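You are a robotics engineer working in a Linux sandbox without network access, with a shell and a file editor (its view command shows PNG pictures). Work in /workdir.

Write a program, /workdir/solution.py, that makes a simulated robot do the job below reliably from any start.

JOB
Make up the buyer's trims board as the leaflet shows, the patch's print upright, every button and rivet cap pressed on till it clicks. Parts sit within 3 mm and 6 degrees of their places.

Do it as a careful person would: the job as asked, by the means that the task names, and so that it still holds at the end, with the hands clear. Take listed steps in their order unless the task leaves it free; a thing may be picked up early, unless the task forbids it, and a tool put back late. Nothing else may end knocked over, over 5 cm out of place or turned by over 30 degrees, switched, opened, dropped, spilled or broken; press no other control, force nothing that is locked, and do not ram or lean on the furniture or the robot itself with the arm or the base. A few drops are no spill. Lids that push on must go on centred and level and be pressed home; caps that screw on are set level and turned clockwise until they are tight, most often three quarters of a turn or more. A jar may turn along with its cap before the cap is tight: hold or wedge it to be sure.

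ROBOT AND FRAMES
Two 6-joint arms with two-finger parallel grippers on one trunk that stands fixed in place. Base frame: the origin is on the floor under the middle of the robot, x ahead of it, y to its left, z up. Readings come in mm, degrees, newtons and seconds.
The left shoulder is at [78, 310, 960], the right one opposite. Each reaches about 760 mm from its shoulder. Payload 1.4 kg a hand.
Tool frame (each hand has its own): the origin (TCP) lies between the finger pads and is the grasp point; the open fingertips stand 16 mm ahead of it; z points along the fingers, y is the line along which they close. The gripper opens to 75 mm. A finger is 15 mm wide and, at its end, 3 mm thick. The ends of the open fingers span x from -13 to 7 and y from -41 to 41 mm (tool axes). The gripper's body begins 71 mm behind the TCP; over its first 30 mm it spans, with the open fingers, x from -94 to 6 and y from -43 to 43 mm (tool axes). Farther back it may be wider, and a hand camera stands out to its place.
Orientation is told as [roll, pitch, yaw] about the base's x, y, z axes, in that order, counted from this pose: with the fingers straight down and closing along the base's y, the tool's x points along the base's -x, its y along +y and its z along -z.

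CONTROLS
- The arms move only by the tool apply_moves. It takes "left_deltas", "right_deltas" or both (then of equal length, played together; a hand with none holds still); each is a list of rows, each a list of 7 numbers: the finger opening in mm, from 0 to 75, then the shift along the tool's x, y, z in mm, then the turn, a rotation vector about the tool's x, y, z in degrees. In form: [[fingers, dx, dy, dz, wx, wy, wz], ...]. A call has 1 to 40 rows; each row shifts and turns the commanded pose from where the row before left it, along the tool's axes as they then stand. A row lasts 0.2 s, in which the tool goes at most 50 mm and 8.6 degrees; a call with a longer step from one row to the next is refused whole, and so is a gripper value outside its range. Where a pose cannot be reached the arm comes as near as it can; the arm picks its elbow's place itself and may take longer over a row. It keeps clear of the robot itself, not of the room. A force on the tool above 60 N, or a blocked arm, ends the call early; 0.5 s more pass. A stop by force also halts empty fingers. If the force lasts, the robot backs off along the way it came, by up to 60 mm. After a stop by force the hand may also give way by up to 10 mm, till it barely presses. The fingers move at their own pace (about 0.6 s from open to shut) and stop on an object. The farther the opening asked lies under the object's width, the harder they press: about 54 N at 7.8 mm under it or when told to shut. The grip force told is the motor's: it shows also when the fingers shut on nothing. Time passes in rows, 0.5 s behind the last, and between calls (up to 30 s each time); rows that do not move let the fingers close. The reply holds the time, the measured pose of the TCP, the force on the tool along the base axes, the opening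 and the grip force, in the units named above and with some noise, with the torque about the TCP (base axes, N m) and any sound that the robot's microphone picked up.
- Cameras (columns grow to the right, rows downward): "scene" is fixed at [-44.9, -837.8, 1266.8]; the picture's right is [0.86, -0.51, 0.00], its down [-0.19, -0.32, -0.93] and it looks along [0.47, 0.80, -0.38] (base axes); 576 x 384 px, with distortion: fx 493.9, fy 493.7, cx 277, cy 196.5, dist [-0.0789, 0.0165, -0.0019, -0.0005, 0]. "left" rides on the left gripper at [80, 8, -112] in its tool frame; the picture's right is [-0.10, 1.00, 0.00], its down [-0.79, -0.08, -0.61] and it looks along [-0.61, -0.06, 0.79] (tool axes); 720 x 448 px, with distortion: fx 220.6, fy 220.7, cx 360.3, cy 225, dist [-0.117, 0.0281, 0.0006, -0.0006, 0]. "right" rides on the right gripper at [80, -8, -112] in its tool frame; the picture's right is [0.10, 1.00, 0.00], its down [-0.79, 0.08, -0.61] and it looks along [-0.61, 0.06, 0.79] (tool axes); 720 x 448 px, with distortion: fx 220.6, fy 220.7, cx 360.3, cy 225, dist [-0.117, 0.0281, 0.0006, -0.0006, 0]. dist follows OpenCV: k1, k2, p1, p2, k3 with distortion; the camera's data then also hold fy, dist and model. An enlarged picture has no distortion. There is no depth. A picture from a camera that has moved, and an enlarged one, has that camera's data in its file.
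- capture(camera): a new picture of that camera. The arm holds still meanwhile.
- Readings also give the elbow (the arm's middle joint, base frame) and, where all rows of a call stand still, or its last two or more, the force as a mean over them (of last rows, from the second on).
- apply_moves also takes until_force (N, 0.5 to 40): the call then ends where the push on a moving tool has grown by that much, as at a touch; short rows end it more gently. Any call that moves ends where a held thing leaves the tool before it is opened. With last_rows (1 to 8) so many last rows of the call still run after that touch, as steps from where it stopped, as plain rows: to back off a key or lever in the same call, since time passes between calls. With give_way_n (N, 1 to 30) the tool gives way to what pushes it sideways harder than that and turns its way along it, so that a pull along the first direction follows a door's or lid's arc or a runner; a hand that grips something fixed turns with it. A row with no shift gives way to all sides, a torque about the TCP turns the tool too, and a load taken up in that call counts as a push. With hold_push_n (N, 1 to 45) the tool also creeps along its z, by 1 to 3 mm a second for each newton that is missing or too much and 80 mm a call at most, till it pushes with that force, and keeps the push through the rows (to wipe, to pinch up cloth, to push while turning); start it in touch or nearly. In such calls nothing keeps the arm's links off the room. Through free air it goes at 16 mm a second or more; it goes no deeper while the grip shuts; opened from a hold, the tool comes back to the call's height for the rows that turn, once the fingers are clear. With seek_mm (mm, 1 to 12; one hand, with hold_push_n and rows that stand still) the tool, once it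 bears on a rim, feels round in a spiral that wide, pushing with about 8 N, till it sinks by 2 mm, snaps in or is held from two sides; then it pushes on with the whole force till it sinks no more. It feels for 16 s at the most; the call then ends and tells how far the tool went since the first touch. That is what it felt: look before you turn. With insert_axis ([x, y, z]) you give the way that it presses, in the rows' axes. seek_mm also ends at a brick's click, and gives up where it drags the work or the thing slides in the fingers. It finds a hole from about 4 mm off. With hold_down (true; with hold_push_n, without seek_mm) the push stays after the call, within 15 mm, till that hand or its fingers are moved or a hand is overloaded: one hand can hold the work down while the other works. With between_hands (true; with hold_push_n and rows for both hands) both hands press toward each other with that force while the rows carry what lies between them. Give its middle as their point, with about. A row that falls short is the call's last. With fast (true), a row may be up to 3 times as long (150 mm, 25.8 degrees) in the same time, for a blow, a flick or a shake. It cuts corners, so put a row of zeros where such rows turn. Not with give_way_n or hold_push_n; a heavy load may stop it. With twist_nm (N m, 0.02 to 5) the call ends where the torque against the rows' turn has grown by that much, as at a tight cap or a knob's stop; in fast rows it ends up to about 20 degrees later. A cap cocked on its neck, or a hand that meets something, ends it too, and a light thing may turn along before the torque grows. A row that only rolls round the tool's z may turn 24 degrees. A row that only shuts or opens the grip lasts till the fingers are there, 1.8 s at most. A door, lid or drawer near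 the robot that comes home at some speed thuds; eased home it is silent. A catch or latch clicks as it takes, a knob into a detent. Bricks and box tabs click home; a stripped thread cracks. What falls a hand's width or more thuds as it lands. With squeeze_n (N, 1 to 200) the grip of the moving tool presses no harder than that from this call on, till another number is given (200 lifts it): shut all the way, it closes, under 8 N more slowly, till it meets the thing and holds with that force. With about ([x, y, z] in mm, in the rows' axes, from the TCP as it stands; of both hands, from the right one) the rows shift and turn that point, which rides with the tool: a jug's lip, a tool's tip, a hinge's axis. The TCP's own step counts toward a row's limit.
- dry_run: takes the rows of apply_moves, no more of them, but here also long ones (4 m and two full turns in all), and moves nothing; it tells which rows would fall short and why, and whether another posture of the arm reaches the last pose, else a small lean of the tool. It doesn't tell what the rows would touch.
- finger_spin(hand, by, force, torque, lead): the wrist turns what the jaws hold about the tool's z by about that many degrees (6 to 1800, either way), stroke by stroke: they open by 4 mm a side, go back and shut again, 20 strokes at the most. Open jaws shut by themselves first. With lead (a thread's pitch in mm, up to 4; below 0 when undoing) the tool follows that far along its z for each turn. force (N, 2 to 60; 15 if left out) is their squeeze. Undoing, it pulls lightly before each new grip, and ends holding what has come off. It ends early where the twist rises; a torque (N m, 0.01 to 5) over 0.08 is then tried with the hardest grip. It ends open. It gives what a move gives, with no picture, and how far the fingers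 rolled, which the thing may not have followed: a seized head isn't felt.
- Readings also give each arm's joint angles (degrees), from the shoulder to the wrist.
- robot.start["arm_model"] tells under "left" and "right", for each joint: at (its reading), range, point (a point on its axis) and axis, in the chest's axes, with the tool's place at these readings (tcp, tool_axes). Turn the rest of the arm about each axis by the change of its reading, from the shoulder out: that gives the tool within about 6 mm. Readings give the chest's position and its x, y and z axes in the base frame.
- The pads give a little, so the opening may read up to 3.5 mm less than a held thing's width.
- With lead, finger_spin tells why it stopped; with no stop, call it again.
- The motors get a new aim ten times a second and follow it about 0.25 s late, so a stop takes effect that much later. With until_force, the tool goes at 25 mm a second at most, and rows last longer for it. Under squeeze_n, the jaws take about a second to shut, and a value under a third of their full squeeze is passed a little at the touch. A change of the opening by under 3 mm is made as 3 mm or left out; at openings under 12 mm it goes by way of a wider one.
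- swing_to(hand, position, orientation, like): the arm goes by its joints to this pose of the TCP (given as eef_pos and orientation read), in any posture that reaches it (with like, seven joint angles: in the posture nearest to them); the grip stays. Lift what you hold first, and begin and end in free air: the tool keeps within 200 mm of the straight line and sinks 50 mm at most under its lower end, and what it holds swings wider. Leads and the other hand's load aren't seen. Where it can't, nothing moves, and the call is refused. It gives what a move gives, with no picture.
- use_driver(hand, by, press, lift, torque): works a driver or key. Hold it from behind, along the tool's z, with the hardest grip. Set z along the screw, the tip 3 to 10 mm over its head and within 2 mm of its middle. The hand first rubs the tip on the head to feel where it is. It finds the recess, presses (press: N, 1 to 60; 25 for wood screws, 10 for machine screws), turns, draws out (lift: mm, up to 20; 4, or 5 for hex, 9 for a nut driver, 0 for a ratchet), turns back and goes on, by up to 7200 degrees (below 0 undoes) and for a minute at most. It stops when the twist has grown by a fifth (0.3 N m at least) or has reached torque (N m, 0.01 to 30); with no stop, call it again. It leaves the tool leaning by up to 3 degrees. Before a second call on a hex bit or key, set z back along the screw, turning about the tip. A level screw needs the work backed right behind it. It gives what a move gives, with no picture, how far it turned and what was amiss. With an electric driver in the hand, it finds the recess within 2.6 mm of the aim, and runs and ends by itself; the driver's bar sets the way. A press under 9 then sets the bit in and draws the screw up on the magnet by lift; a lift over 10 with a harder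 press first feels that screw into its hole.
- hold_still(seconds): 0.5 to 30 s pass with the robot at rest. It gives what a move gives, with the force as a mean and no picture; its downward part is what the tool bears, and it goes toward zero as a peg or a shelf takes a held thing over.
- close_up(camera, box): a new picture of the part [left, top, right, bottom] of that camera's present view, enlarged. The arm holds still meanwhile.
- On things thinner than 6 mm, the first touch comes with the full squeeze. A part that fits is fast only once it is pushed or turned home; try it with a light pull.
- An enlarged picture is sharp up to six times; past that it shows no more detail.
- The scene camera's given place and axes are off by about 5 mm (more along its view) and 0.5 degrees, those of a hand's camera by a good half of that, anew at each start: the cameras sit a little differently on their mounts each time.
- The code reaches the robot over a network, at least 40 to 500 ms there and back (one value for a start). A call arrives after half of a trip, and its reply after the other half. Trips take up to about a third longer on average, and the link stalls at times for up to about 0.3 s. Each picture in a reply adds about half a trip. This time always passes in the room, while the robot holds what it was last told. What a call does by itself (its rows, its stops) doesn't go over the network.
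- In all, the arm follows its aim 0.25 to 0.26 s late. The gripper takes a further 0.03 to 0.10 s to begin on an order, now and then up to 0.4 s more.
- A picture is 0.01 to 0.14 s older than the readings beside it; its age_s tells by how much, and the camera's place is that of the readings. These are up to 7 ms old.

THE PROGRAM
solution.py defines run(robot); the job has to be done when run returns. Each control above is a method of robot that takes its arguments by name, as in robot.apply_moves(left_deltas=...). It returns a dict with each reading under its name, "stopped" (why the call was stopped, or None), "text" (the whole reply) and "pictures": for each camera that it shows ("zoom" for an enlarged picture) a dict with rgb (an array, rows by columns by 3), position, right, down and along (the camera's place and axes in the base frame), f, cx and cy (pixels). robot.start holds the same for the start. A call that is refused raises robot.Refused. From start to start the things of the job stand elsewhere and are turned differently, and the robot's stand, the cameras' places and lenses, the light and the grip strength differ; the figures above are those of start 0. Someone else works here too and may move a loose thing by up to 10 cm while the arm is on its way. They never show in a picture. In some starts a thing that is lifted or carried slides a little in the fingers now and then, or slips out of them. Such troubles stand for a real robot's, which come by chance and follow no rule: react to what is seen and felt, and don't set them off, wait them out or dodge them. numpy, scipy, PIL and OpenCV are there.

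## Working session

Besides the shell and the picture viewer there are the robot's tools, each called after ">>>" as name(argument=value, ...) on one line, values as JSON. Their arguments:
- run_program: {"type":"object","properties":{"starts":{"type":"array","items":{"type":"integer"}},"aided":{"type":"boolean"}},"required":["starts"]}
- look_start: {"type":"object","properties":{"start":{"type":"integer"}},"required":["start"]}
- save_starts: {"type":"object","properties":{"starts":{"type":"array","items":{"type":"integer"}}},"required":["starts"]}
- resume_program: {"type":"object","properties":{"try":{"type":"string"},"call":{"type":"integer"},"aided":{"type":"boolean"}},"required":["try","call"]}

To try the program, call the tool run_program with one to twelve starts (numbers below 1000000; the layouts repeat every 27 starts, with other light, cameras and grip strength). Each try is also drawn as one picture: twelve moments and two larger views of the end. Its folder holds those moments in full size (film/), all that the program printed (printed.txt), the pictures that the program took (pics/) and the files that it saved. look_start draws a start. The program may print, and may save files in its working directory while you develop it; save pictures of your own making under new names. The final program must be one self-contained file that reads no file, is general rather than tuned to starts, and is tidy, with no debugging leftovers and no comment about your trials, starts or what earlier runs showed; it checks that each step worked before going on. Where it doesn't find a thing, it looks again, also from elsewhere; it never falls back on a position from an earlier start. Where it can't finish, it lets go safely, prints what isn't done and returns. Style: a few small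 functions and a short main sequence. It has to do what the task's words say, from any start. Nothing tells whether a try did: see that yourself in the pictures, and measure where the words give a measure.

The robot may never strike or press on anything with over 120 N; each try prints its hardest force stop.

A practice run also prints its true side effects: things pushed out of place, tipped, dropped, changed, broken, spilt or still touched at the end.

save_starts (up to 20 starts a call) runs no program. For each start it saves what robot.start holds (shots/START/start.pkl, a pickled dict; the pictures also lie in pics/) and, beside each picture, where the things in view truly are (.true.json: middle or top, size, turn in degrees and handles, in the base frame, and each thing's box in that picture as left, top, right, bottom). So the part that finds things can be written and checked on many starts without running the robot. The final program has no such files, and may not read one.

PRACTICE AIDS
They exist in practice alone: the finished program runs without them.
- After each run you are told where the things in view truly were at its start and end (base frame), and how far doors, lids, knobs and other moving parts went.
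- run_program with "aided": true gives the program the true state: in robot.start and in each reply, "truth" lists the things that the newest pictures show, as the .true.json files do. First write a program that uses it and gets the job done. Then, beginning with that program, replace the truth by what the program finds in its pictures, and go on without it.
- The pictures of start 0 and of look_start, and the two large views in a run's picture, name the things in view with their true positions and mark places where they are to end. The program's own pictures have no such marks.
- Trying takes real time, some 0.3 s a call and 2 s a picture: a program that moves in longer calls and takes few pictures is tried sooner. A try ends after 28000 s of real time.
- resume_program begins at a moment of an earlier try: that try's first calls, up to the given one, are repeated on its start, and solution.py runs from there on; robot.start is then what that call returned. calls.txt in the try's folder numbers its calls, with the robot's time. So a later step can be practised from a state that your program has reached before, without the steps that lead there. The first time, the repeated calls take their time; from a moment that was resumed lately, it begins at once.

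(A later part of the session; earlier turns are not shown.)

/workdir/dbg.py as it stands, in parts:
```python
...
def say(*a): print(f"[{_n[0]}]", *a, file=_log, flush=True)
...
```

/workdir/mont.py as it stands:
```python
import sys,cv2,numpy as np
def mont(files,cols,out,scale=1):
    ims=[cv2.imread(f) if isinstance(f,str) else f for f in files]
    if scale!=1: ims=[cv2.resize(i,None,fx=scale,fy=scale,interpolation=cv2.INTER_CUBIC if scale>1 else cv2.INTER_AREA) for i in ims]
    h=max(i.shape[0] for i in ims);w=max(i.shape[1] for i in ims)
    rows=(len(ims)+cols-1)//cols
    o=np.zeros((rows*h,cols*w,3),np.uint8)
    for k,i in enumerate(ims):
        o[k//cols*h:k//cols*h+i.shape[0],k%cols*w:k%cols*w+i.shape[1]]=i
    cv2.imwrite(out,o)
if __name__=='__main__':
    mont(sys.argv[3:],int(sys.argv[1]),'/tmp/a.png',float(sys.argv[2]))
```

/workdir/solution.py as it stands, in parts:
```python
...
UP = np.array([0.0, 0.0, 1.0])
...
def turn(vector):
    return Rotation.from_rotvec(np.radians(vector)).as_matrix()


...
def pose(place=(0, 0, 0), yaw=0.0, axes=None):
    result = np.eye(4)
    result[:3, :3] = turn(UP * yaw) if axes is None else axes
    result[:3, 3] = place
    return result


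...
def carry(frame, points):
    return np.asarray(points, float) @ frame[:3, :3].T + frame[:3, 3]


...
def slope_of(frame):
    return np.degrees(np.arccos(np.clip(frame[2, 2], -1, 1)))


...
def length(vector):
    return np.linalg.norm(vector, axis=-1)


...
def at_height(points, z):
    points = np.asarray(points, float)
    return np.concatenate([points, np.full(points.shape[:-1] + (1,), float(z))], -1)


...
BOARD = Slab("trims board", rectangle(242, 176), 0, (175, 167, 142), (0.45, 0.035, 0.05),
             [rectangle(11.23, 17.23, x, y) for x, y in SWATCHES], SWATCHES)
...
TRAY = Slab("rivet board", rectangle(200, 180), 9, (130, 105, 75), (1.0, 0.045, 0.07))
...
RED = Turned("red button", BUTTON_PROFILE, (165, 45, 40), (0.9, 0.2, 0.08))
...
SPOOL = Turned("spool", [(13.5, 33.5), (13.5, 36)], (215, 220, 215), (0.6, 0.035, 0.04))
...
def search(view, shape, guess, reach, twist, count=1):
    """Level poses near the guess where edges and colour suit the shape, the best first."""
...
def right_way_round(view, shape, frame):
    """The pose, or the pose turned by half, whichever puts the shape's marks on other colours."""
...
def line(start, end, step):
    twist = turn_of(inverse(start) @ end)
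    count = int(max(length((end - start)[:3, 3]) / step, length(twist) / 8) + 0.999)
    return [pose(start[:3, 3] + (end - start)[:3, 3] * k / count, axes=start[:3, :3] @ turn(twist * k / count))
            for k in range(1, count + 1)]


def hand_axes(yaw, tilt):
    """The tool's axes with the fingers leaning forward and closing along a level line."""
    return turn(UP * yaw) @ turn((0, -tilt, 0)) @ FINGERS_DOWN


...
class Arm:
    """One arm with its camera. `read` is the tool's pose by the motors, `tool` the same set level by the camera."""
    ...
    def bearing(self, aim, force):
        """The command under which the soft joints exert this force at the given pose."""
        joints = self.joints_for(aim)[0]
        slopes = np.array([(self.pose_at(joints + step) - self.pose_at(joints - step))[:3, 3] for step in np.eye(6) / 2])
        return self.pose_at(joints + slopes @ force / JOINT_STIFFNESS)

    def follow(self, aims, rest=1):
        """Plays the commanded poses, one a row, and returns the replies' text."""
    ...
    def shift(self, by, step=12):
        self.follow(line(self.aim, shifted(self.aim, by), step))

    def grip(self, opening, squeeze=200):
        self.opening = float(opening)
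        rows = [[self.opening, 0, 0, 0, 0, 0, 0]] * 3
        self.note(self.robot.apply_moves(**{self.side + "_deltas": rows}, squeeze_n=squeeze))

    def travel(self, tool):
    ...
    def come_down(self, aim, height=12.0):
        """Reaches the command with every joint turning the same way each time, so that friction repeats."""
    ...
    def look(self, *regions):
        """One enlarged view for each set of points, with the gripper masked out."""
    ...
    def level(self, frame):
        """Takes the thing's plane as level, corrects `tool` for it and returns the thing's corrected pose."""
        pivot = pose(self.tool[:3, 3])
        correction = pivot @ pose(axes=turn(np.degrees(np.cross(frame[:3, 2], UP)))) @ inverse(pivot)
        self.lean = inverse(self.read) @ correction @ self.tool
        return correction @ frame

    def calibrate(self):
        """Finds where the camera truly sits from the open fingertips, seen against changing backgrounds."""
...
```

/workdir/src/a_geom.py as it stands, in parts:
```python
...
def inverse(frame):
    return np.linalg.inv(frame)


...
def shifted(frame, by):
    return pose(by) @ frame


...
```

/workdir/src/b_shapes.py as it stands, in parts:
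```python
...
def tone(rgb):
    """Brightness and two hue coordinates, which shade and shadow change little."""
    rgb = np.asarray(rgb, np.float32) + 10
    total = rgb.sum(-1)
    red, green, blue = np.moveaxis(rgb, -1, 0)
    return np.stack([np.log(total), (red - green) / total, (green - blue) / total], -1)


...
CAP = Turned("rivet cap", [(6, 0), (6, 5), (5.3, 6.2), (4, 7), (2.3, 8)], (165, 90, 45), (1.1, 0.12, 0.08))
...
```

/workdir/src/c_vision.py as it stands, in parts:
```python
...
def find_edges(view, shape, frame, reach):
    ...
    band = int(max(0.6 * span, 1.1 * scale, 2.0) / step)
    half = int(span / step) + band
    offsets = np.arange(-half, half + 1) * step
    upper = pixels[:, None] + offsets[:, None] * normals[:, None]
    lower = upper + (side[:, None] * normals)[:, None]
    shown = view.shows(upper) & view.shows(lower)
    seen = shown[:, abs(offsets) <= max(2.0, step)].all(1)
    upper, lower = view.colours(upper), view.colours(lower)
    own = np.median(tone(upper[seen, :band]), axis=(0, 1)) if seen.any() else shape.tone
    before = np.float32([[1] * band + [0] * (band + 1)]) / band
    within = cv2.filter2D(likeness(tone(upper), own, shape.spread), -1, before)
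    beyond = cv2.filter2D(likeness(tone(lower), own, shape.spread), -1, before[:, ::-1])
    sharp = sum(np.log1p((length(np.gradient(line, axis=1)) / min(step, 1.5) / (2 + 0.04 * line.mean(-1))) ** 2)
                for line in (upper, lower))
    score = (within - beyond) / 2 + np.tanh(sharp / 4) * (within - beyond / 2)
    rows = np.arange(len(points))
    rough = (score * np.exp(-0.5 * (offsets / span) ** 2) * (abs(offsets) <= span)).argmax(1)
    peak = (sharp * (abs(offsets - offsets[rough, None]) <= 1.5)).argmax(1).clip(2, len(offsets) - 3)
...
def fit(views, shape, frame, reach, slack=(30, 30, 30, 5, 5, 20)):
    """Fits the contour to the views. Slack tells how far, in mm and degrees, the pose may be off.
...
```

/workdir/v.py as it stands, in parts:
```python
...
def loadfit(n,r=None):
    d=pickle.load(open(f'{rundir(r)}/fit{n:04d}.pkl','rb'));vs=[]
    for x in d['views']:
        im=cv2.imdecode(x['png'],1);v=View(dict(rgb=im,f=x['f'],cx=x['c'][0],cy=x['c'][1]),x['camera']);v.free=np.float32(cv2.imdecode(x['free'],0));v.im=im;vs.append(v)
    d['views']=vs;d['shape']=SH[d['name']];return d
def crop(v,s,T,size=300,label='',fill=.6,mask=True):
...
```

```bash
cd /workdir && cat src/d_arm.py dbg.py main1.py v.py
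```

```text
# ---------------------------------------------------------------- the arms

LINKS = np.array([20, 264, 252.2, 74, 0, 0])
JOINT_AXES = np.eye(3)[[2, 1, 1, 1, 2, 0]]
JOINT_STIFFNESS = np.array([80, 80, 80, 10, 10, 10]) * 1000 * np.radians(1) ** 2
FINGERS_DOWN = np.diag([-1.0, 1, -1])
WRIST_TO_TOOL = pose((166.3, 0, -44), axes=turn((0, 90, 0)))
TIP = np.array([6.0, 0, 15.5])
OPEN = 75.0


def line(start, end, step):
    twist = turn_of(inverse(start) @ end)
    count = int(max(length((end - start)[:3, 3]) / step, length(twist) / 8) + 0.999)
    return [pose(start[:3, 3] + (end - start)[:3, 3] * k / count, axes=start[:3, :3] @ turn(twist * k / count))
            for k in range(1, count + 1)]


def hand_axes(yaw, tilt):
    """The tool's axes with the fingers leaning forward and closing along a level line."""
    return turn(UP * yaw) @ turn((0, -tilt, 0)) @ FINGERS_DOWN


def camera_pose(picture):
    axes = Rotation.from_matrix(np.transpose([picture[key] for key in ("right", "down", "along")]))
    return pose(picture["position"], axes=axes.as_matrix())


class Arm:
    """One arm with its camera. `read` is the tool's pose by the motors, `tool` the same set level by the camera."""

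    def __init__(self, robot, side):
        self.robot, self.side = robot, side
        self.base = np.add(robot.start["chest position"], (60, 300 if side == "left" else -300, 0))
        self.lens = robot.start["pictures"][side]
        self.note(robot.start)
        self.mount = self.told_mount = inverse(self.read) @ camera_pose(self.lens)
        self.aim, self.lean, self.opening = self.read, np.eye(4), OPEN

    @property
    def tool(self):
        return self.read @ self.lean

    def note(self, reply):
        angles = Rotation.from_euler("xyz", reply[self.side + "_orientation"], degrees=True)
        self.read = pose(reply[self.side + "_eef_pos"], axes=angles.as_matrix() @ FINGERS_DOWN)
        self.width, self.force = reply[self.side + "_grip_width"], np.array(reply[self.side + "_contact_force"])
        return reply

    def pose_at(self, joints):
        frame = pose(self.base)
        for angle, axis, link in zip(joints, JOINT_AXES, LINKS):
            frame = frame @ pose(axes=turn(axis * angle)) @ pose((link, 0, 0))
        return frame @ WRIST_TO_TOOL

    def joints_for(self, tool):
        """Joint angles for one or many tool poses, and the arm's stretch from shoulder to wrist."""
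        wrist = tool @ inverse(WRIST_TO_TOOL)
        x, y, z = (wrist[..., :3, 3] - self.base).T
        swivel = np.arctan2(y, x)
        relative = Rotation.from_rotvec(np.multiply.outer(-swivel, UP)) * Rotation.from_matrix(wrist[..., :3, :3])
        pitch, wag, roll = relative.as_euler("YZX").T
        out, down = np.hypot(x, y) - LINKS[0] - LINKS[3] * np.cos(pitch), -z - LINKS[3] * np.sin(pitch)
        stretch, (upper, fore) = np.hypot(out, down), LINKS[1:3]
        elbow = np.arccos(np.clip((stretch ** 2 - upper ** 2 - fore ** 2) / (2 * upper * fore), -1, 1))
        shoulder = np.arctan2(down, out) - np.arctan2(fore * np.sin(elbow), upper + fore * np.cos(elbow))
        return np.degrees([swivel, shoulder, elbow, pitch - shoulder - elbow, wag, roll]), stretch

    def leeway(self, tool):
        """About how many mm the poses lie inside the arm's range."""
        (_, shoulder, elbow, wrist, _, roll), stretch = self.joints_for(tool)
        return np.min([508 - stretch, 3 * (26 - shoulder), 3 * (150 - elbow), 3 * (99 - wrist), 3 * (113 - abs(roll))], 0)

    def bearing(self, aim, force):
        """The command under which the soft joints exert this force at the given pose."""
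        joints = self.joints_for(aim)[0]
        slopes = np.array([(self.pose_at(joints + step) - self.pose_at(joints - step))[:3, 3] for step in np.eye(6) / 2])
        return self.pose_at(joints + slopes @ force / JOINT_STIFFNESS)

    def follow(self, aims, rest=1):
        """Plays the commanded poses, one a row, and returns the replies' text."""
        rows, text = [], ""
        for aim in aims + [aims[-1] if aims else self.aim] * rest:
            step = inverse(self.aim) @ aim
            rows.append(np.r_[self.opening, step[:3, 3], turn_of(step)].tolist())
            self.aim = aim
        for first in range(0, len(rows), 40):
            reply = self.note(self.robot.apply_moves(**{self.side + "_deltas": rows[first:first + 40]}))
            if reply["stopped"]:
                self.aim = self.read
                raise Trouble(f"the {self.side} arm was stopped: {reply['stopped']}")
            text += reply["text"]
        return text

    def shift(self, by, step=12):
        self.follow(line(self.aim, shifted(self.aim, by), step))

    def grip(self, opening, squeeze=200):
        self.opening = float(opening)
        rows = [[self.opening, 0, 0, 0, 0, 0, 0]] * 3
        self.note(self.robot.apply_moves(**{self.side + "_deltas": rows}, squeeze_n=squeeze))

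    def travel(self, tool):
        aim = tool @ inverse(self.lean)
        angles = Rotation.from_matrix(aim[:3, :3] @ FINGERS_DOWN).as_euler("xyz", degrees=True)
        try:
            self.note(self.robot.swing_to(hand=self.side, position=aim[:3, 3].tolist(), orientation=angles.tolist()))
        except self.robot.Refused as refusal:
            raise Trouble(f"the {self.side} arm found no way: {refusal}")
        self.aim = aim
        self.follow([])

    def come_down(self, aim, height=12.0):
        """Reaches the command with every joint turning the same way each time, so that friction repeats."""
        above = shifted(aim, UP * height)
        joints = self.joints_for(above)[0]
        ways = np.where(self.joints_for(aim)[0] - joints < -0.02, -1, 1)
        wound = self.pose_at(joints - 1.5 * ways)
        clear = shifted(self.aim, UP * max(above[2, 3] - self.aim[2, 3], 0))
        self.follow(line(self.aim, clear, 8) + line(clear, wound, 15) + [wound] * 2
                    + [self.pose_at(joints - part * ways) for part in (1, 0.5, 0)] + line(above, aim, 2), 2)

    def look(self, *regions):
        """One enlarged view for each set of points, with the gripper masked out."""
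        lens, pictures = self.lens, []
        size = np.array(lens["rgb"].shape[1::-1])
        matrix = np.array([[lens["f"], 0, lens["cx"]], [0, lens.get("fy", lens["f"]), lens["cy"]], [0, 0, 1]])
        for points in regions:
            local = carry(inverse(self.tool @ self.mount), points)
            rays = np.clip(local / np.maximum(local[:, 2:], 1), -2, 2)
            pixels = cv2.projectPoints(rays, np.zeros(3), np.zeros(3), matrix, lens.get("dist"))[0][:, 0].clip(0, size)
            half = np.maximum(np.ptp(pixels, axis=0) / 2, size / 12)
            middle = ((pixels.min(0) + pixels.max(0)) / 2).clip(half, size - half)
            box = np.r_[middle - half, middle + half].round().astype(int).tolist()
            pictures.append(self.robot.close_up(camera=self.side, box=box)["pictures"]["zoom"])
        self.read = camera_pose(pictures[-1]) @ inverse(self.told_mount)
        views = [View(picture, self.tool @ self.mount) for picture in pictures]
        for view in views:
            for piece in self.gripper():
                view.hide(carry(self.tool, piece))
        return views

    def gripper(self):
        """Convex pieces that enclose the fingers and the gripper's body, in the tool's frame."""
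        sections = [(16, -5, 2.5), (-3, -21, 6), (-45, -60, 32), (-75, -95, 45)]
        pieces = [[(x, y, z) for x in (8, -95) for y in (-70, 70) for z in (-68, -130)]]
        for side in (-1, 1):
            rings = [[(x, side * (self.width / 2 + y), z) for x in (7, back) for y in (0, thick)]
                     for z, back, thick in sections]
            pieces += [low + high for low, high in zip(rings, rings[1:])]
        return pieces

    def level(self, frame):
        """Takes the thing's plane as level, corrects `tool` for it and returns the thing's corrected pose."""
        pivot = pose(self.tool[:3, 3])
        correction = pivot @ pose(axes=turn(np.degrees(np.cross(frame[:3, 2], UP)))) @ inverse(pivot)
        self.lean = inverse(self.read) @ correction @ self.tool
        return correction @ frame

    def calibrate(self):
        """Finds where the camera truly sits from the open fingertips, seen against changing backgrounds."""
        tips = [TIP + (0, side * (self.width / 2 + 1.2), 0) for side in (-1, 1)]
        brightest = [0, 0]
        for count, tilt in enumerate((2, 9, 16, 23, 30, 5, 12), 1):
            self.travel(pose(self.base + (230, 0, 20), axes=hand_axes(0, tilt)))
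            views = self.look(*[carry(self.tool, [tip]) for tip in tips])
            planes = []
            for k, (view, tip) in enumerate(zip(views, tips)):
                view.rgb = brightest[k] = np.maximum(view.rgb, brightest[k])
                view.camera = self.mount
                ray = fingertip(view, tip, tip * (0, 1.02, -0.5))
                planes.append(np.eye(3) - np.outer(ray, ray))
            offsets = np.concatenate([plane @ (tip - self.mount[:3, 3]) for plane, tip in zip(planes, tips)])
            error, miss = np.linalg.lstsq(np.vstack(planes), offsets, rcond=None)[:2]
            if count >= 3 and miss[0] < 0.15 and length(error) < 18:
                self.mount = shifted(self.mount, error)
                print('cal',error,miss,count)
                return
        raise Trouble(f"the {self.side} fingertips were not found")




import pickle as _pk, time as _tm
np.set_printoptions(precision=2, suppress=True, linewidth=200)
_log = open("log.txt", "w")
_n = [0]
def say(*a): print(f"[{_n[0]}]", *a, file=_log, flush=True)
_fit = fit
def fit(views, shape, frame, reach, *a, **k):
    T, q = _fit(views, shape, frame, reach, *a, **k)
    _n[0] += 1
    _pk.dump(dict(views=[dict(png=cv2.imencode('.jpg', v.raw, [1, 97, cv2.IMWRITE_JPEG_SAMPLING_FACTOR, cv2.IMWRITE_JPEG_SAMPLING_FACTOR_444])[1], f=v.focal, c=v.middle, camera=v.camera, free=cv2.imencode('.png', np.uint8(v.free))[1]) for v in views],
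                  name=shape.name, T0=frame, T=T, q=q, reach=reach, a=a), open(f"fit{_n[0]:04d}.pkl", "wb"))
    return T, q
_vi = View.__init__
def _init(self, picture, camera):
    _vi(self, picture, camera); self.raw = picture["rgb"]
View.__init__ = _init

def around(frame, shape, margin):
    return carry(frame, np.vstack([at_height(shape.outline * (1 + margin / (shape.width / 2)), z) for z in (0, shape.height)]))
def radial(arm, P):
    d = P[:2] - arm.base[:2]; return np.degrees(np.arctan2(d[1], d[0]))
def refind(arm, shape, T, reach, twist=0):
    vs = arm.look(around(T, shape, reach + 3))
    c = search(vs[0], shape, T, reach, twist)
    F, q = fit(vs, shape, c[0], min(12, shape.width / 5), (30, 30, 30, 5, 5, 20) if not shape.round else (30, 30, 30, .01, .01, .01))
    say(shape.name, round(q, 2), F[:3, 3], vs[0].rgb.shape)
    return right_way_round(vs[0], shape, F), q, vs[0]
def track(arm, shape, T, reach=4):
    vs = arm.look(around(T, shape, reach + 3))
    F, q = fit(vs, shape, T, reach, (30, 30, 30, 5, 5, 20) if not shape.round else (30, 30, 30, .01, .01, .01))
    return F, q
def run(robot):
    a = Arm(robot, 'right'); l = Arm(robot, 'left'); l.travel(pose((300, 330, 1000), axes=hand_axes(0, 10)))
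    a.calibrate(); tilt = 10
    a.travel(pose((330, -200, 1040), axes=hand_axes(20, 15)))
    v = a.look(np.array([(200, -700, 740), (200, 500, 740), (800, 0, 740)]))[0]
    B = search(v, BOARD, pose((450, 50, 750)), 300, 90)[0]; Y = search(v, TRAY, pose((450, -280, 740), -90), 150, 45)[0]
    B = a.level(refind(a, BOARD, B, 20, 8)[0]); Y = refind(a, TRAY, Y, 30, 8)[0]
    C = Y @ pose((25, -5, 17)); R = hand_axes(radial(a, C[:3, 3]), tilt)
    def grasp(C): return pose(C[:3, 3] + UP * 0.5 - R @ (2, 0, 16), axes=R)
    a.travel(shifted(grasp(C), UP * 80)); a.grip(30)
    Y = a.level(refind(a, TRAY, Y, 20, 6)[0]); C, q, _ = refind(a, CAP, Y @ pose((25, -5, 17)), 10); say('on tray', (inverse(Y) @ C)[:3, 3])
    aim = shifted(grasp(C), UP * 11) @ inverse(a.lean)
    for i in range(3):
        a.come_down(aim); Y = a.level(track(a, TRAY, Y)[0]); C, q, _ = refind(a, CAP, Y @ pose((25, -5, 17)), 6); say('on tray', (inverse(Y) @ C)[:3, 3])
        C = Y @ pose((25, -5, 17))
        err = inverse(a.tool) @ shifted(grasp(C), UP * 11); say('err', err[:3, 3], turn_of(err)); aim = aim @ err
    a.come_down(shifted(aim, -UP * 11), 23)
    Y = a.level(track(a, TRAY, Y)[0]); C, q = track(a, CAP, Y @ pose((25, -5, 17)), 2); say('down', q, (inverse(Y) @ C)[:3, 3], (inverse(a.tool) @ Y @ pose((25, -5, 17)))[:3, 3])
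    a.grip(0, 30); say('w', a.width)
    Y = a.level(track(a, TRAY, Y)[0]); C, q = track(a, CAP, Y @ pose((25, -5, 17)), 2); H = inverse(a.tool) @ C; say('shut', q, (inverse(Y) @ C)[:3, 3], H[:3, 3])
    a.shift(UP * 70); C, q = track(a, CAP, a.tool @ H, 2); H = inverse(a.tool) @ C; say('lifted', q, H[:3, 3], a.width)
    def want(B, z, off=(0, 0)):
        P = carry(B, (-40, -61, z)); R = hand_axes(radial(a, P), tilt); return pose(P + (*off, 0) - R @ H[:3, 3], axes=R)
    a.travel(want(B, 80)); B = a.level(refind(a, BOARD, B, 25, 6)[0])
    def see(tag):
        nonlocal B, H
        B, qb = track(a, BOARD, B); B = a.level(B); C, q = track(a, CAP, a.tool @ H, 1.5); H = inverse(a.tool) @ C
        say(tag, round(qb, 2), round(q, 2), 'H', H[:3, 3], 'cap-pin', C[:3, 3] - carry(B, (-40, -61, 0)), 'B', B[:3, 3], 'f', a.force, 'read', a.read[:3, 3])
    aim = want(B, 13) @ inverse(a.lean)
    for i in range(4):
        a.come_down(aim); see('hover'); aim = aim @ inverse(a.tool) @ want(B, 13)
    aim = shifted(aim, -UP * 7); a.come_down(aim, 19); see('down')
    for F in (2, 4, 8, 12, 16, 22, 28, 35):
        t = a.follow(line(a.aim, a.bearing(shifted(aim, -UP * 2), -UP * F), 3), 3); see(f'press {F}'); say([x for x in t.split('\n') if 'sound' in x or 'click' in x])
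        if 'click' in t: break
    say(t)
    a.follow(line(a.aim, aim, 5), 3); a.grip(24); see('open'); a.shift(UP * 40)
    B = a.level(track(a, BOARD, B)[0]); C, q = track(a, CAP, B @ pose((-40, -61, 4)), 2); say('end', q, (inverse(B) @ C)[:3, 3])
import pickle,glob,time
exec(''.join(open(f).read() for f in sorted(glob.glob('/workdir/src/[a-c]_*.py'))))
from mont import mont
np.set_printoptions(precision=2,suppress=True,linewidth=200)
def cam(p):
    U,_,V=np.linalg.svd(np.array([p['right'],p['down'],p['along']]).T);return pose(p['position'],axes=U@V)
def mk(p): v=View(p,cam(p));v.im=p['rgb'].copy();return v
def draw(v,shape,T,col=(255,0,255)):
    _,P,_=shape.contour(carry(inverse(T),v.camera[:3,3]))
    for u in v.project(carry(T,P)):
        if abs(u).max()<3000: cv2.circle(v.im,(int(u[0]*16),int(u[1]*16)),8,col,-1,cv2.LINE_AA,4)
def show(vs,cols=3,s=.85): mont([v.im[::-1,::-1,::-1] for v in vs],cols,'/tmp/a.png',s)
import os,sys
SH={s.name:s for s in list(globals().values()) if isinstance(s,Shape)}
def rundir(r=None):
    ds=sorted(glob.glob('/workdir/runs/*'+(str(r) if r else '')+('*' if r and '_' not in str(r) and len(str(r))==3 else '')));return ds[-1]
def loadfit(n,r=None):
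    d=pickle.load(open(f'{rundir(r)}/fit{n:04d}.pkl','rb'));vs=[]
    for x in d['views']:
        im=cv2.imdecode(x['png'],1);v=View(dict(rgb=im,f=x['f'],cx=x['c'][0],cy=x['c'][1]),x['camera']);v.free=np.float32(cv2.imdecode(x['free'],0));v.im=im;vs.append(v)
    d['views']=vs;d['shape']=SH[d['name']];return d
def crop(v,s,T,size=300,label='',fill=.6,mask=True):
    Q,P,_=s.contour(carry(inverse(T),v.camera[:3,3]));u=v.project(carry(T,np.vstack([P,Q])));uc=u.clip(0,v.im.shape[1::-1]);c=(uc.min(0)+uc.max(0))/2;sc=size*(fill if s.round else .92)/max(np.ptp(uc,axis=0).max(),20)
    M=np.array([[-sc,0,size/2+sc*c[0]],[0,-sc,size/2+sc*c[1]]]);im=cv2.warpAffine(v.im,M,(size,size),flags=cv2.INTER_CUBIC)
    if mask:
        m=cv2.warpAffine(v.free,M,(size,size))>.5;im[cv2.dilate(np.uint8(m),np.ones((2,2)))>m]=(255,255,0)
    for p in u@M[:,:2].T+M[:,2]:
        if abs(p).max()<2000: cv2.circle(im,(int(p[0]*16),int(p[1]*16)),10,(0,255,255),-1,cv2.LINE_AA,4)
    cv2.putText(im,label,(3,14),0,.5,(255,0,255),1)
    return im[:,:,::-1]
if __name__=='__main__':
    r=sys.argv[1] if sys.argv[1]!='.' else None;size=int(sys.argv[2]);out=[]
    for n in sys.argv[3:]:
        d=loadfit(int(n),r);out.append(crop(d['views'][-1],d['shape'],d['T'],size,f"{n} q{d['q']:.2f}"))
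    mont(out,min(len(out),1800//size),'/tmp/a.png')
```

```bash
cd /workdir && cat runs/018_start36/log.txt | cut -c1-220 | head -60; python3 v.py 018 440 10 12 14 15 16 20 22 26
```

```text
[1] trims board 0.92 [352.46 -31.02 737.52] (450, 720, 3)
[2] rivet board 0.89 [ 368.49 -303.02  723.15] (450, 720, 3)
[3] rivet board 0.9 [ 375.77 -300.54  723.53] (450, 720, 3)
[4] rivet cap 0.88 [ 361.17 -319.86  742.64] (450, 720, 3)
[4] on tray [25.08 -5.25 18.74]
[6] rivet cap 0.96 [ 361.44 -318.11  741.96] (450, 720, 3)
[6] on tray [24.9  -4.69 17.51]
[6] err [2.25 4.44 4.51] [-0.28  0.34 -0.11]
[8] rivet cap 0.97 [ 361.15 -318.01  741.85] (450, 720, 3)
[8] on tray [24.77 -4.55 17.41]
[8] err [ 1.36 -1.15 -0.54] [-0.03 -0.03  0.42]
[10] rivet cap 0.97 [ 361.64 -317.86  741.66] (450, 720, 3)
[10] on tray [24.69 -4.44 17.22]
[10] err [-0.23 -0.46  0.25] [-0.08  0.18 -0.34]
[12] down 0.9583333333333334 [24.73 -4.27 16.84] [ 2.44  0.11 16.43]
[12] w 10.6
[14] shut 0.48 [ 10.13  27.87 -19.59] [-28.05   3.55  55.14]
[15] lifted 0.6346153846153846 [-28.7    3.41  56.07] 10.6
[16] trims board 0.9 [358.43 -25.04 742.  ] (450, 720, 3)
[18] hover 0.88 0.67 H [-31.31   3.65  59.68] cap-pin [ 8.56 -1.19 17.19] B [357.78 -27.25 738.44] f [-0.1 -0.2  1.1] read [ 381.   -107.15  808.32]
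[20] hover 0.88 0.65 H [-31.49   3.63  59.86] cap-pin [ 0.51  0.71 12.45] B [357.74 -28.   738.78] f [ 0.4 -0.4  1.5] read [ 374.   -106.54  804.71]
[22] hover 0.89 0.73 H [-30.71   3.77  58.86] cap-pin [-0.99 -0.86 13.6 ] B [357.77 -27.83 738.75] f [ 0.5 -0.6  2.3] read [ 373.45 -107.81  804.91]
[24] hover 0.89 0.6 H [-34.77   3.77  64.7 ] cap-pin [3.83 2.76 7.61] B [357.63 -27.86 738.71] f [ 0.4 -0.3  2.1] read [ 373.85 -106.75  803.94]
[26] down 0.89 0.58 H [-33.34   3.64  62.71] cap-pin [-0.93  0.33  8.8 ] B [357.73 -28.25 738.85] f [ 0.4 -0.4  1.1] read [ 370.68 -108.33  803.68]
[28] press 2 0.89 0.65 H [-34.74   3.49  64.68] cap-pin [-2.43  0.49  0.04] B [357.9  -28.26 739.15] f [1.2 0.6 1.4] read [ 368.6  -108.83  797.5 ]
[28] []
[30] press 4 0.89 0.59 H [-36.43   3.41  67.11] cap-pin [-3.51  0.02 -6.35] B [357.61 -28.64 739.  ] f [ 0.2 -0.3  1.2] read [ 365.89 -110.52  793.43]
[30] []
[32] press 8 0.85 0.59 H [-35.31   3.45  65.53] cap-pin [-10.41  -3.78 -14.72] B [357.66 -29.07 738.88] f [ 0.1 -0.9  2. ] read [ 361.34 -113.42  784.49]
[32] []
[34] press 12 0.88 0.5 H [-34.58   3.32  64.27] cap-pin [-16.56  -7.28 -22.08] B [357.78 -29.37 739.31] f [0.3 0.4 1.8] read [ 357.04 -116.08  777.2 ]
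[34] []
[36] press 16 0.9 0.64 H [-36.38   3.37  67.09] cap-pin [-20.68  -9.2  -33.16] B [358.24 -29.92 739.41] f [-0.1  0.3  1.2] read [ 352.76 -119.09  769.74]
[36] []
[38] press 22 0.9 0.57 H [-36.14   3.41  66.69] cap-pin [-28.07 -13.25 -42.47] B [358.75 -31.04 739.3 ] f [ 0.2 -0.7  2. ] read [ 347.32 -123.41  760.93]
[38] []
[40] press 28 0.88 0.61 H [-34.54   3.38  64.27] cap-pin [-30.09 -15.29 -42.33] B [357.91 -30.85 739.15] f [ 0.5 -0.2  7.3] read [ 346.19 -123.94  758.78]
[40] []
[42] press 35 0.89 0.64 H [-36.21   3.32  66.68] cap-pin [-28.5  -14.37 -44.69] B [357.62 -31.23 738.7 ] f [ 1.8  0.9 14.8] read [ 345.94 -124.33  758.26]
[42] []
[42] time_s: 86.0
left_eef_pos: [304.4, 331.5, 1000.1]
left_orientation: [0.6, -10.5, 0.2]
left_contact_force: [2.2, 0.1, 0.5]
left_mean force: [2.5, -0.09, 1.56]
left_ft_torque: [0.05, -0.03, 0.02]
left_grip_width: 75.0
left_grip_force: 0.1
left_joint angles: [-6.6, -5.6, 0.0, 104.4, 70.7, 89.4, -6.3]
left_elbow: [54.1, 299.1, 1222.9]
right_eef_pos: [345.7, -124.2, 758.8]
right_orientation: [0.7, -1.0, 32.0]
right_contact_force: [1.8, 0.9, 14.8]
right_mean force: [1.93, 1.37, 15.37]
right_ft_torque: [-0.08, -0.02, 0.03]
right_grip_width: 10.8
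right_grip_force: 31.3
right_joint angles: [31.3, 38.8, 0.0, 106.1, 34.1, 89.3, -0.7]
right_elbow: [218.2, -203.9, 1166.0]
right joints allow a turn about the tool's z of: [120.0, -120.0]
```

View /tmp/a.png

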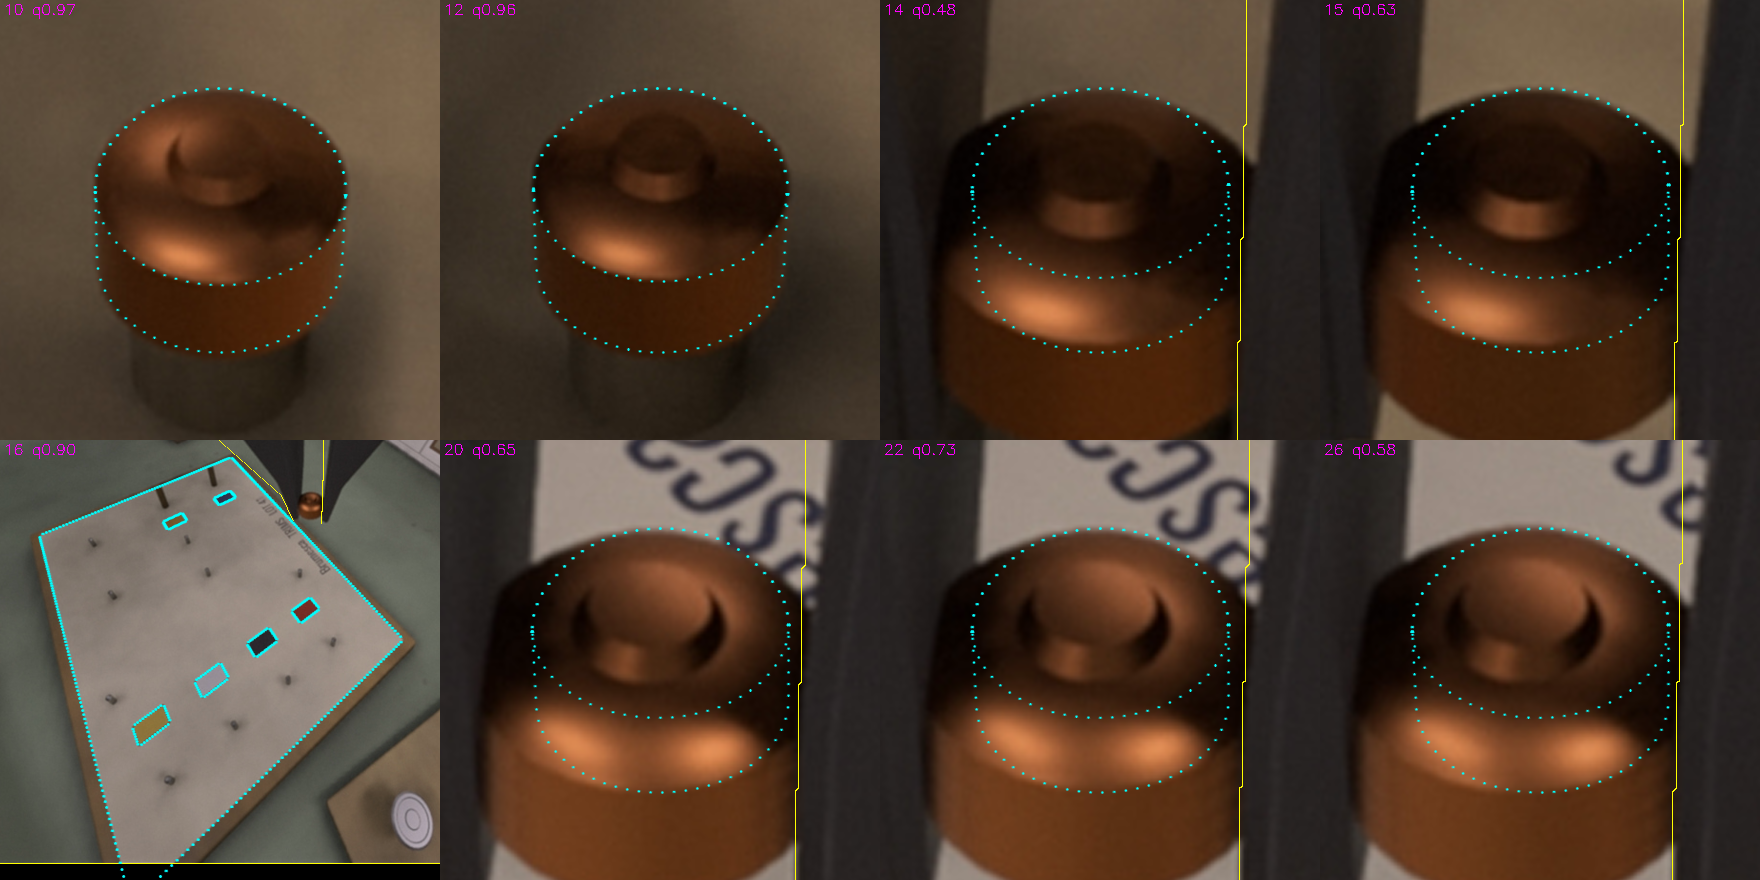

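View /workdir/start0/pics/000_scene.png

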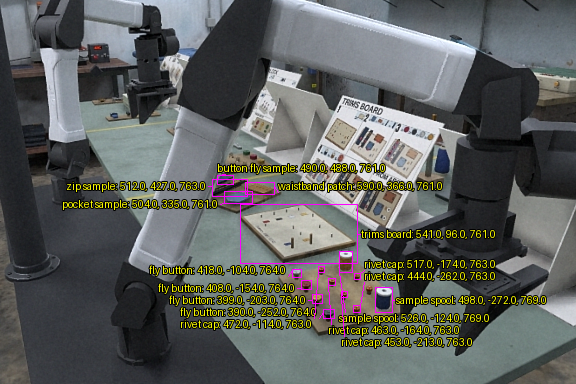

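```bash
cd /workdir && sed -i '/search.score/d; /right_way_round.d/d' src/c_vision.py && sed -i "/print('cal'/d" src/d_arm.py && python3 - <<'E'
s=open('/workdir/src/c_vision.py').read()
s=s.replace("""    own = np.median(tone(upper[seen, :band]), axis=(0, 1)) if seen.any() else shape.tone
""","""    own = np.median(tone(upper[seen, :band]), axis=(0, 1)) if seen.any() and not shape.round else shape.tone
""")
open('/workdir/src/c_vision.py','w').write(s)
E
cat > t7.py <<'E'
from v import *
d0=loadfit(14,'018');H=inverse(d0['views'][0].camera)@d0['T0']
out=[]
for n in (14,15,18,20,22,26,30,38):
    d=loadfit(n,'018');v=d['views'][0]
    for off in ((0,0,0),(0,0,-1.5),(0,0,1.5)):
      for sl in ((.3,.3,3),(3,3,3)):
        T,q=fit([v],CAP,shifted(v.camera@H,off),1.5,sl+(.01,)*3)
        print(n,off,sl,round(q,2),(T-v.camera@H)[:3,3])
    out.append(crop(v,CAP,T,440,str(n)))
mont(out,4,'/tmp/a.png')
E
python3 t7.py
```

```text
14 (0, 0, 0) (0.3, 0.3, 3) 0.84 [ 0.08 -0.92 -2.4 ]
14 (0, 0, 0) (3, 3, 3) 0.87 [ 0.25 -0.98 -2.57]
14 (0, 0, -1.5) (0.3, 0.3, 3) 0.87 [ 0.13 -0.92 -2.44]
14 (0, 0, -1.5) (3, 3, 3) 0.87 [ 0.33 -0.99 -2.66]
14 (0, 0, 1.5) (0.3, 0.3, 3) 0.2 [-0.    0.55  0.44]
14 (0, 0, 1.5) (3, 3, 3) 0.21 [-0.5   2.77  1.36]
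15 (0, 0, 0) (0.3, 0.3, 3) 0.81 [ 0.02 -0.87 -2.44]
15 (0, 0, 0) (3, 3, 3) 0.84 [ 0.01 -0.97 -2.44]
15 (0, 0, -1.5) (0.3, 0.3, 3) 0.81 [ 0.02 -0.88 -2.44]
15 (0, 0, -1.5) (3, 3, 3) 0.84 [ 0.11 -0.98 -2.54]
15 (0, 0, 1.5) (0.3, 0.3, 3) 0.26 [-0.    1.14  2.36]
15 (0, 0, 1.5) (3, 3, 3) 0.16 [-0.5   2.64  1.1 ]
18 (0, 0, 0) (0.3, 0.3, 3) 1.0 [ 0.51 -0.83 -2.17]
18 (0, 0, 0) (3, 3, 3) 1.0 [ 0.35 -1.03 -1.93]
18 (0, 0, -1.5) (0.3, 0.3, 3) 0.46 [-0.19  0.24 -2.48]
18 (0, 0, -1.5) (3, 3, 3) 0.38 [ 1.51  1.53 -4.43]
18 (0, 0, 1.5) (0.3, 0.3, 3) 0.41 [-0.31  0.41 -2.39]
18 (0, 0, 1.5) (3, 3, 3) 0.41 [ 0.22  1.03 -3.06]
20 (0, 0, 0) (0.3, 0.3, 3) 0.97 [ 0.59 -0.8  -2.33]
20 (0, 0, 0) (3, 3, 3) 0.97 [ 0.61 -0.86 -2.31]
20 (0, 0, -1.5) (0.3, 0.3, 3) 0.97 [ 0.61 -0.79 -2.35]
20 (0, 0, -1.5) (3, 3, 3) 0.97 [ 0.55 -0.9  -2.23]
20 (0, 0, 1.5) (0.3, 0.3, 3) 0.42 [-0.46  0.6  -2.2 ]
20 (0, 0, 1.5) (3, 3, 3) 0.45 [ 0.17  0.6  -2.71]
22 (0, 0, 0) (0.3, 0.3, 3) 1.0 [ 0.59 -0.77 -2.35]
22 (0, 0, 0) (3, 3, 3) 1.0 [ 0.64 -0.83 -2.35]
22 (0, 0, -1.5) (0.3, 0.3, 3) 1.0 [ 0.6  -0.76 -2.37]
22 (0, 0, -1.5) (3, 3, 3) 1.0 [ 0.67 -0.79 -2.4 ]
22 (0, 0, 1.5) (0.3, 0.3, 3) 0.49 [-0.22  0.26 -2.35]
22 (0, 0, 1.5) (3, 3, 3) 0.51 [-0.16  0.34 -2.35]
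26 (0, 0, 0) (0.3, 0.3, 3) 1.0 [ 0.59 -0.77 -2.36]
26 (0, 0, 0) (3, 3, 3) 1.0 [ 0.67 -0.8  -2.4 ]
26 (0, 0, -1.5) (0.3, 0.3, 3) 1.0 [ 0.61 -0.77 -2.37]
26 (0, 0, -1.5) (3, 3, 3) 1.0 [ 0.68 -0.78 -2.42]
26 (0, 0, 1.5) (0.3, 0.3, 3) 0.28 [-0.31  0.4  -2.3 ]
26 (0, 0, 1.5) (3, 3, 3) 0.33 [-1.01  0.29 -1.45]
30 (0, 0, 0) (0.3, 0.3, 3) 1.0 [ 0.57 -0.81 -2.35]
30 (0, 0, 0) (3, 3, 3) 1.0 [ 0.52 -0.91 -2.23]
30 (0, 0, -1.5) (0.3, 0.3, 3) 1.0 [ 0.58 -0.79 -2.36]
30 (0, 0, -1.5) (3, 3, 3) 1.0 [ 0.53 -0.89 -2.25]
30 (0, 0, 1.5) (0.3, 0.3, 3) 0.36 [-0.84  1.09 -1.63]
30 (0, 0, 1.5) (3, 3, 3) 0.43 [-1.36  0.66 -0.73]
38 (0, 0, 0) (0.3, 0.3, 3) 0.97 [ 0.43 -0.83 -2.46]
38 (0, 0, 0) (3, 3, 3) 1.0 [-0.17 -1.37 -1.46]
38 (0, 0, -1.5) (0.3, 0.3, 3) 0.97 [ 0.44 -0.82 -2.47]
38 (0, 0, -1.5) (3, 3, 3) 1.0 [-0.13 -1.34 -1.52]
38 (0, 0, 1.5) (0.3, 0.3, 3) 0.42 [-0.42  0.52 -2.38]
38 (0, 0, 1.5) (3, 3, 3) 0.43 [-0.82  0.78 -1.92]
```

View /tmp/a.png

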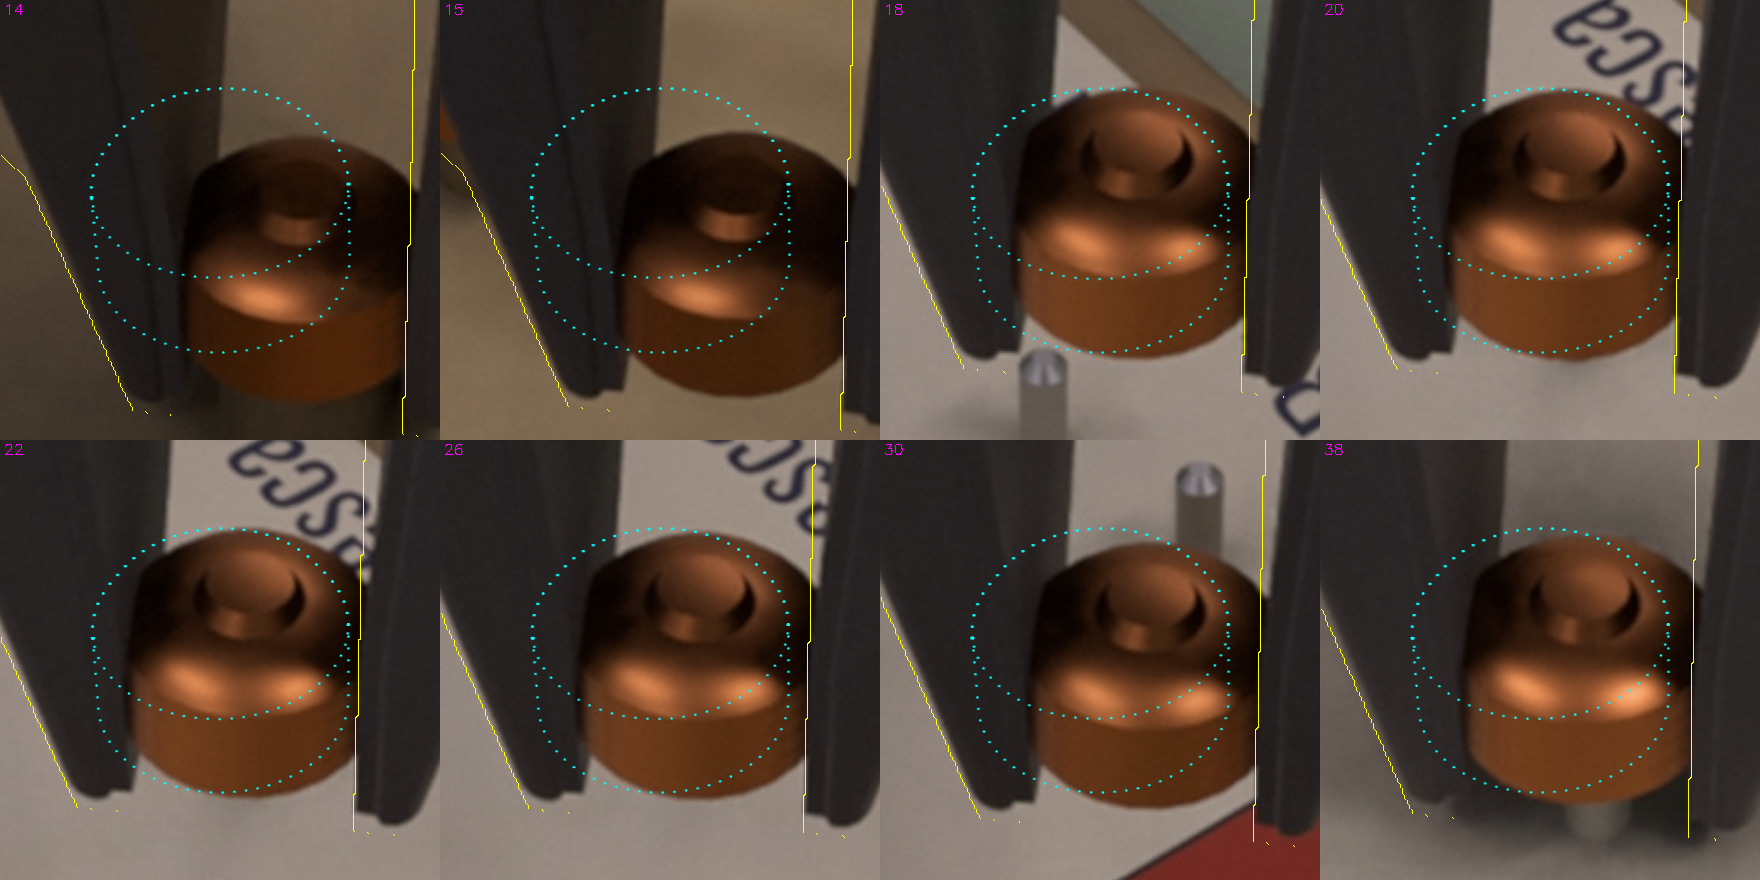

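```bash
cd /workdir
cat > main1.py <<'E'

def around(frame, shape, margin):
    return carry(frame, np.vstack([at_height(shape.outline * (1 + margin / (shape.width / 2)), z) for z in (0, shape.height)]))
def radial(arm, P):
    d = P[:2] - arm.base[:2]; return np.degrees(np.arctan2(d[1], d[0]))
def refind(arm, shape, T, reach, twist=0, sl=30):
    vs = arm.look(around(T, shape, reach + 3))
    c = search(vs[0], shape, T, reach, twist) + [T]
    F, q = fit(vs, shape, c[0], min(12, shape.width / 5), (30, 30, 30, 5, 5, 20) if not shape.round else (sl, sl, sl, .01, .01, .01))
    return right_way_round(vs[0], shape, F), q, vs[0]
def track(arm, shape, T, reach=4):
    vs = arm.look(around(T, shape, reach + 3))
    F, q = fit(vs, shape, T, reach, (30, 30, 30, 5, 5, 20) if not shape.round else (1, 1, 1, .01, .01, .01))
    return F, q
def one(a, B, Y, S, slot, pin, tilt, z0, depth, top, seat, off=(0, 0), press=True):
    say('=====', S.name, tilt, off)
    C = Y @ pose((*slot, z0)); R = hand_axes(radial(a, C[:3, 3]), tilt)
    def grasp(C): return pose(C[:3, 3] + UP * depth - R @ (2, 0, 16), axes=R)
    a.travel(shifted(grasp(C), UP * 80)); a.grip(S.width + 16)
    Y = a.level(refind(a, TRAY, Y, 30, 6)[0]); C, q, _ = refind(a, S, Y @ pose((*slot, z0)), 10, sl=3); say('on tray', round(q, 2), (inverse(Y) @ C)[:3, 3])
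    up = S.height - depth + 4
    aim = shifted(grasp(C), UP * up) @ inverse(a.lean)
    for i in range(4):
        a.come_down(aim); C, q, _ = refind(a, S, C, 8, sl=10)
        err = inverse(a.tool) @ shifted(grasp(C), UP * up); say('err', round(q, 2), err[:3, 3]); aim = aim @ err
        if length(err[:3, 3]) < 1.2: break
    a.come_down(shifted(aim, -UP * up), 12 + up)
    C, q = track(a, S, C, 2); say('down', round(q, 2), (inverse(a.tool) @ C)[:3, 3], 'want', (inverse(grasp(C)) @ C)[:3, 3])
    a.grip(0, 40)
    H = inverse(a.tool) @ C; H[1, 3] = 0
    a.shift(UP * 80); C, q = track(a, S, a.tool @ H, 2); H = inverse(a.tool) @ C; say('lifted', round(q, 2), H[:3, 3], a.width)
    def want(B, z):
        P = carry(B, (*pin, z)); R = hand_axes(radial(a, P), tilt); return pose(P + turn(UP * radial(a, P)) @ (*off, 0) - R @ H[:3, 3], axes=R)
    a.travel(want(B, 80)); B = a.level(refind(a, BOARD, B, 25, 6)[0])
    def see(tag):
        nonlocal B, H
        B, qb = track(a, BOARD, B); B = a.level(B); C, q = track(a, S, a.tool @ H, 1.5); H = inverse(a.tool) @ C
        P = carry(B, (*pin, 0)); Rr = turn(UP * radial(a, P))
        say(tag, f'{qb:.2f} {q:.2f}', 'H', H[:3, 3], 'off', (C[:3, 3] - P) @ Rr, 'slope %.1f' % slope_of(C), 'B', B[:3, 3].round(1), 'f', a.force)
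        return C[:3, 3] - P
    aim = want(B, top + 3.5) @ inverse(a.lean)
    for i in range(5):
        a.come_down(aim); see('hover'); err = inverse(a.tool) @ want(B, top + 3.5)
        if length(err[:3, 3]) < .5: break
        aim = aim @ err
    drop = top + 3.5 - seat
    aim = shifted(aim, -UP * drop); a.come_down(aim, 12 + drop); see('down')
    for F in (2, 4, 8, 12, 16, 22, 28, 35) if press else (2,):
        t = a.follow(line(a.aim, a.bearing(aim, -UP * F), 3), 3); d = see(f'press {F}')
        if 'click' in t: say([x for x in t.split('\n') if 'sound' in x or 'click' in x]); break
        if length(d[:2]) > 4: break
    a.follow(line(a.aim, aim, 5), 3); see('eased'); a.grip(S.width + 10); see('open'); a.shift(UP * 70)
    B = a.level(track(a, BOARD, B, 6)[0]); C, q = track(a, S, B @ pose((*pin, seat)), 2); say('end', q, (inverse(B) @ C)[:3, 3])
    return B, Y
def run(robot):
    a = Arm(robot, 'right'); l = Arm(robot, 'left'); l.travel(pose((300, 330, 1000), axes=hand_axes(0, 10)))
    a.calibrate(); tilt = 10
    a.travel(pose((330, -200, 1040), axes=hand_axes(20, 15)))
    v = a.look(np.array([(200, -700, 740), (200, 500, 740), (800, 0, 740)]))[0]
    B = search(v, BOARD, pose((450, 50, 750)), 300, 90)[0]; Y = search(v, TRAY, pose((450, -280, 740), -90), 150, 45)[0]
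    B = a.level(refind(a, BOARD, B, 20, 8)[0]); Y = refind(a, TRAY, Y, 30, 8)[0]
    B, Y = one(a, B, Y, CAP, (25, -5), (-40, -61), 10, 17, 0.5, 9.6, 4)
    B, Y = one(a, B, Y, RED, (-25, -60), (-94, -48), 10, 17, 3, 9.6, 4)
    B, Y = one(a, B, Y, CAP, (-25, -5), (-40, 73), 25, 17, 1.5, 9.6, 4)
    B, Y = one(a, B, Y, SPOOL, (-75, 50), (92, -6), 10, 9, 24, 27, 0, press=False)
E
cat src/[a-d]_*.py dbg.py main1.py > solution.py
```

```text
(no output)
```

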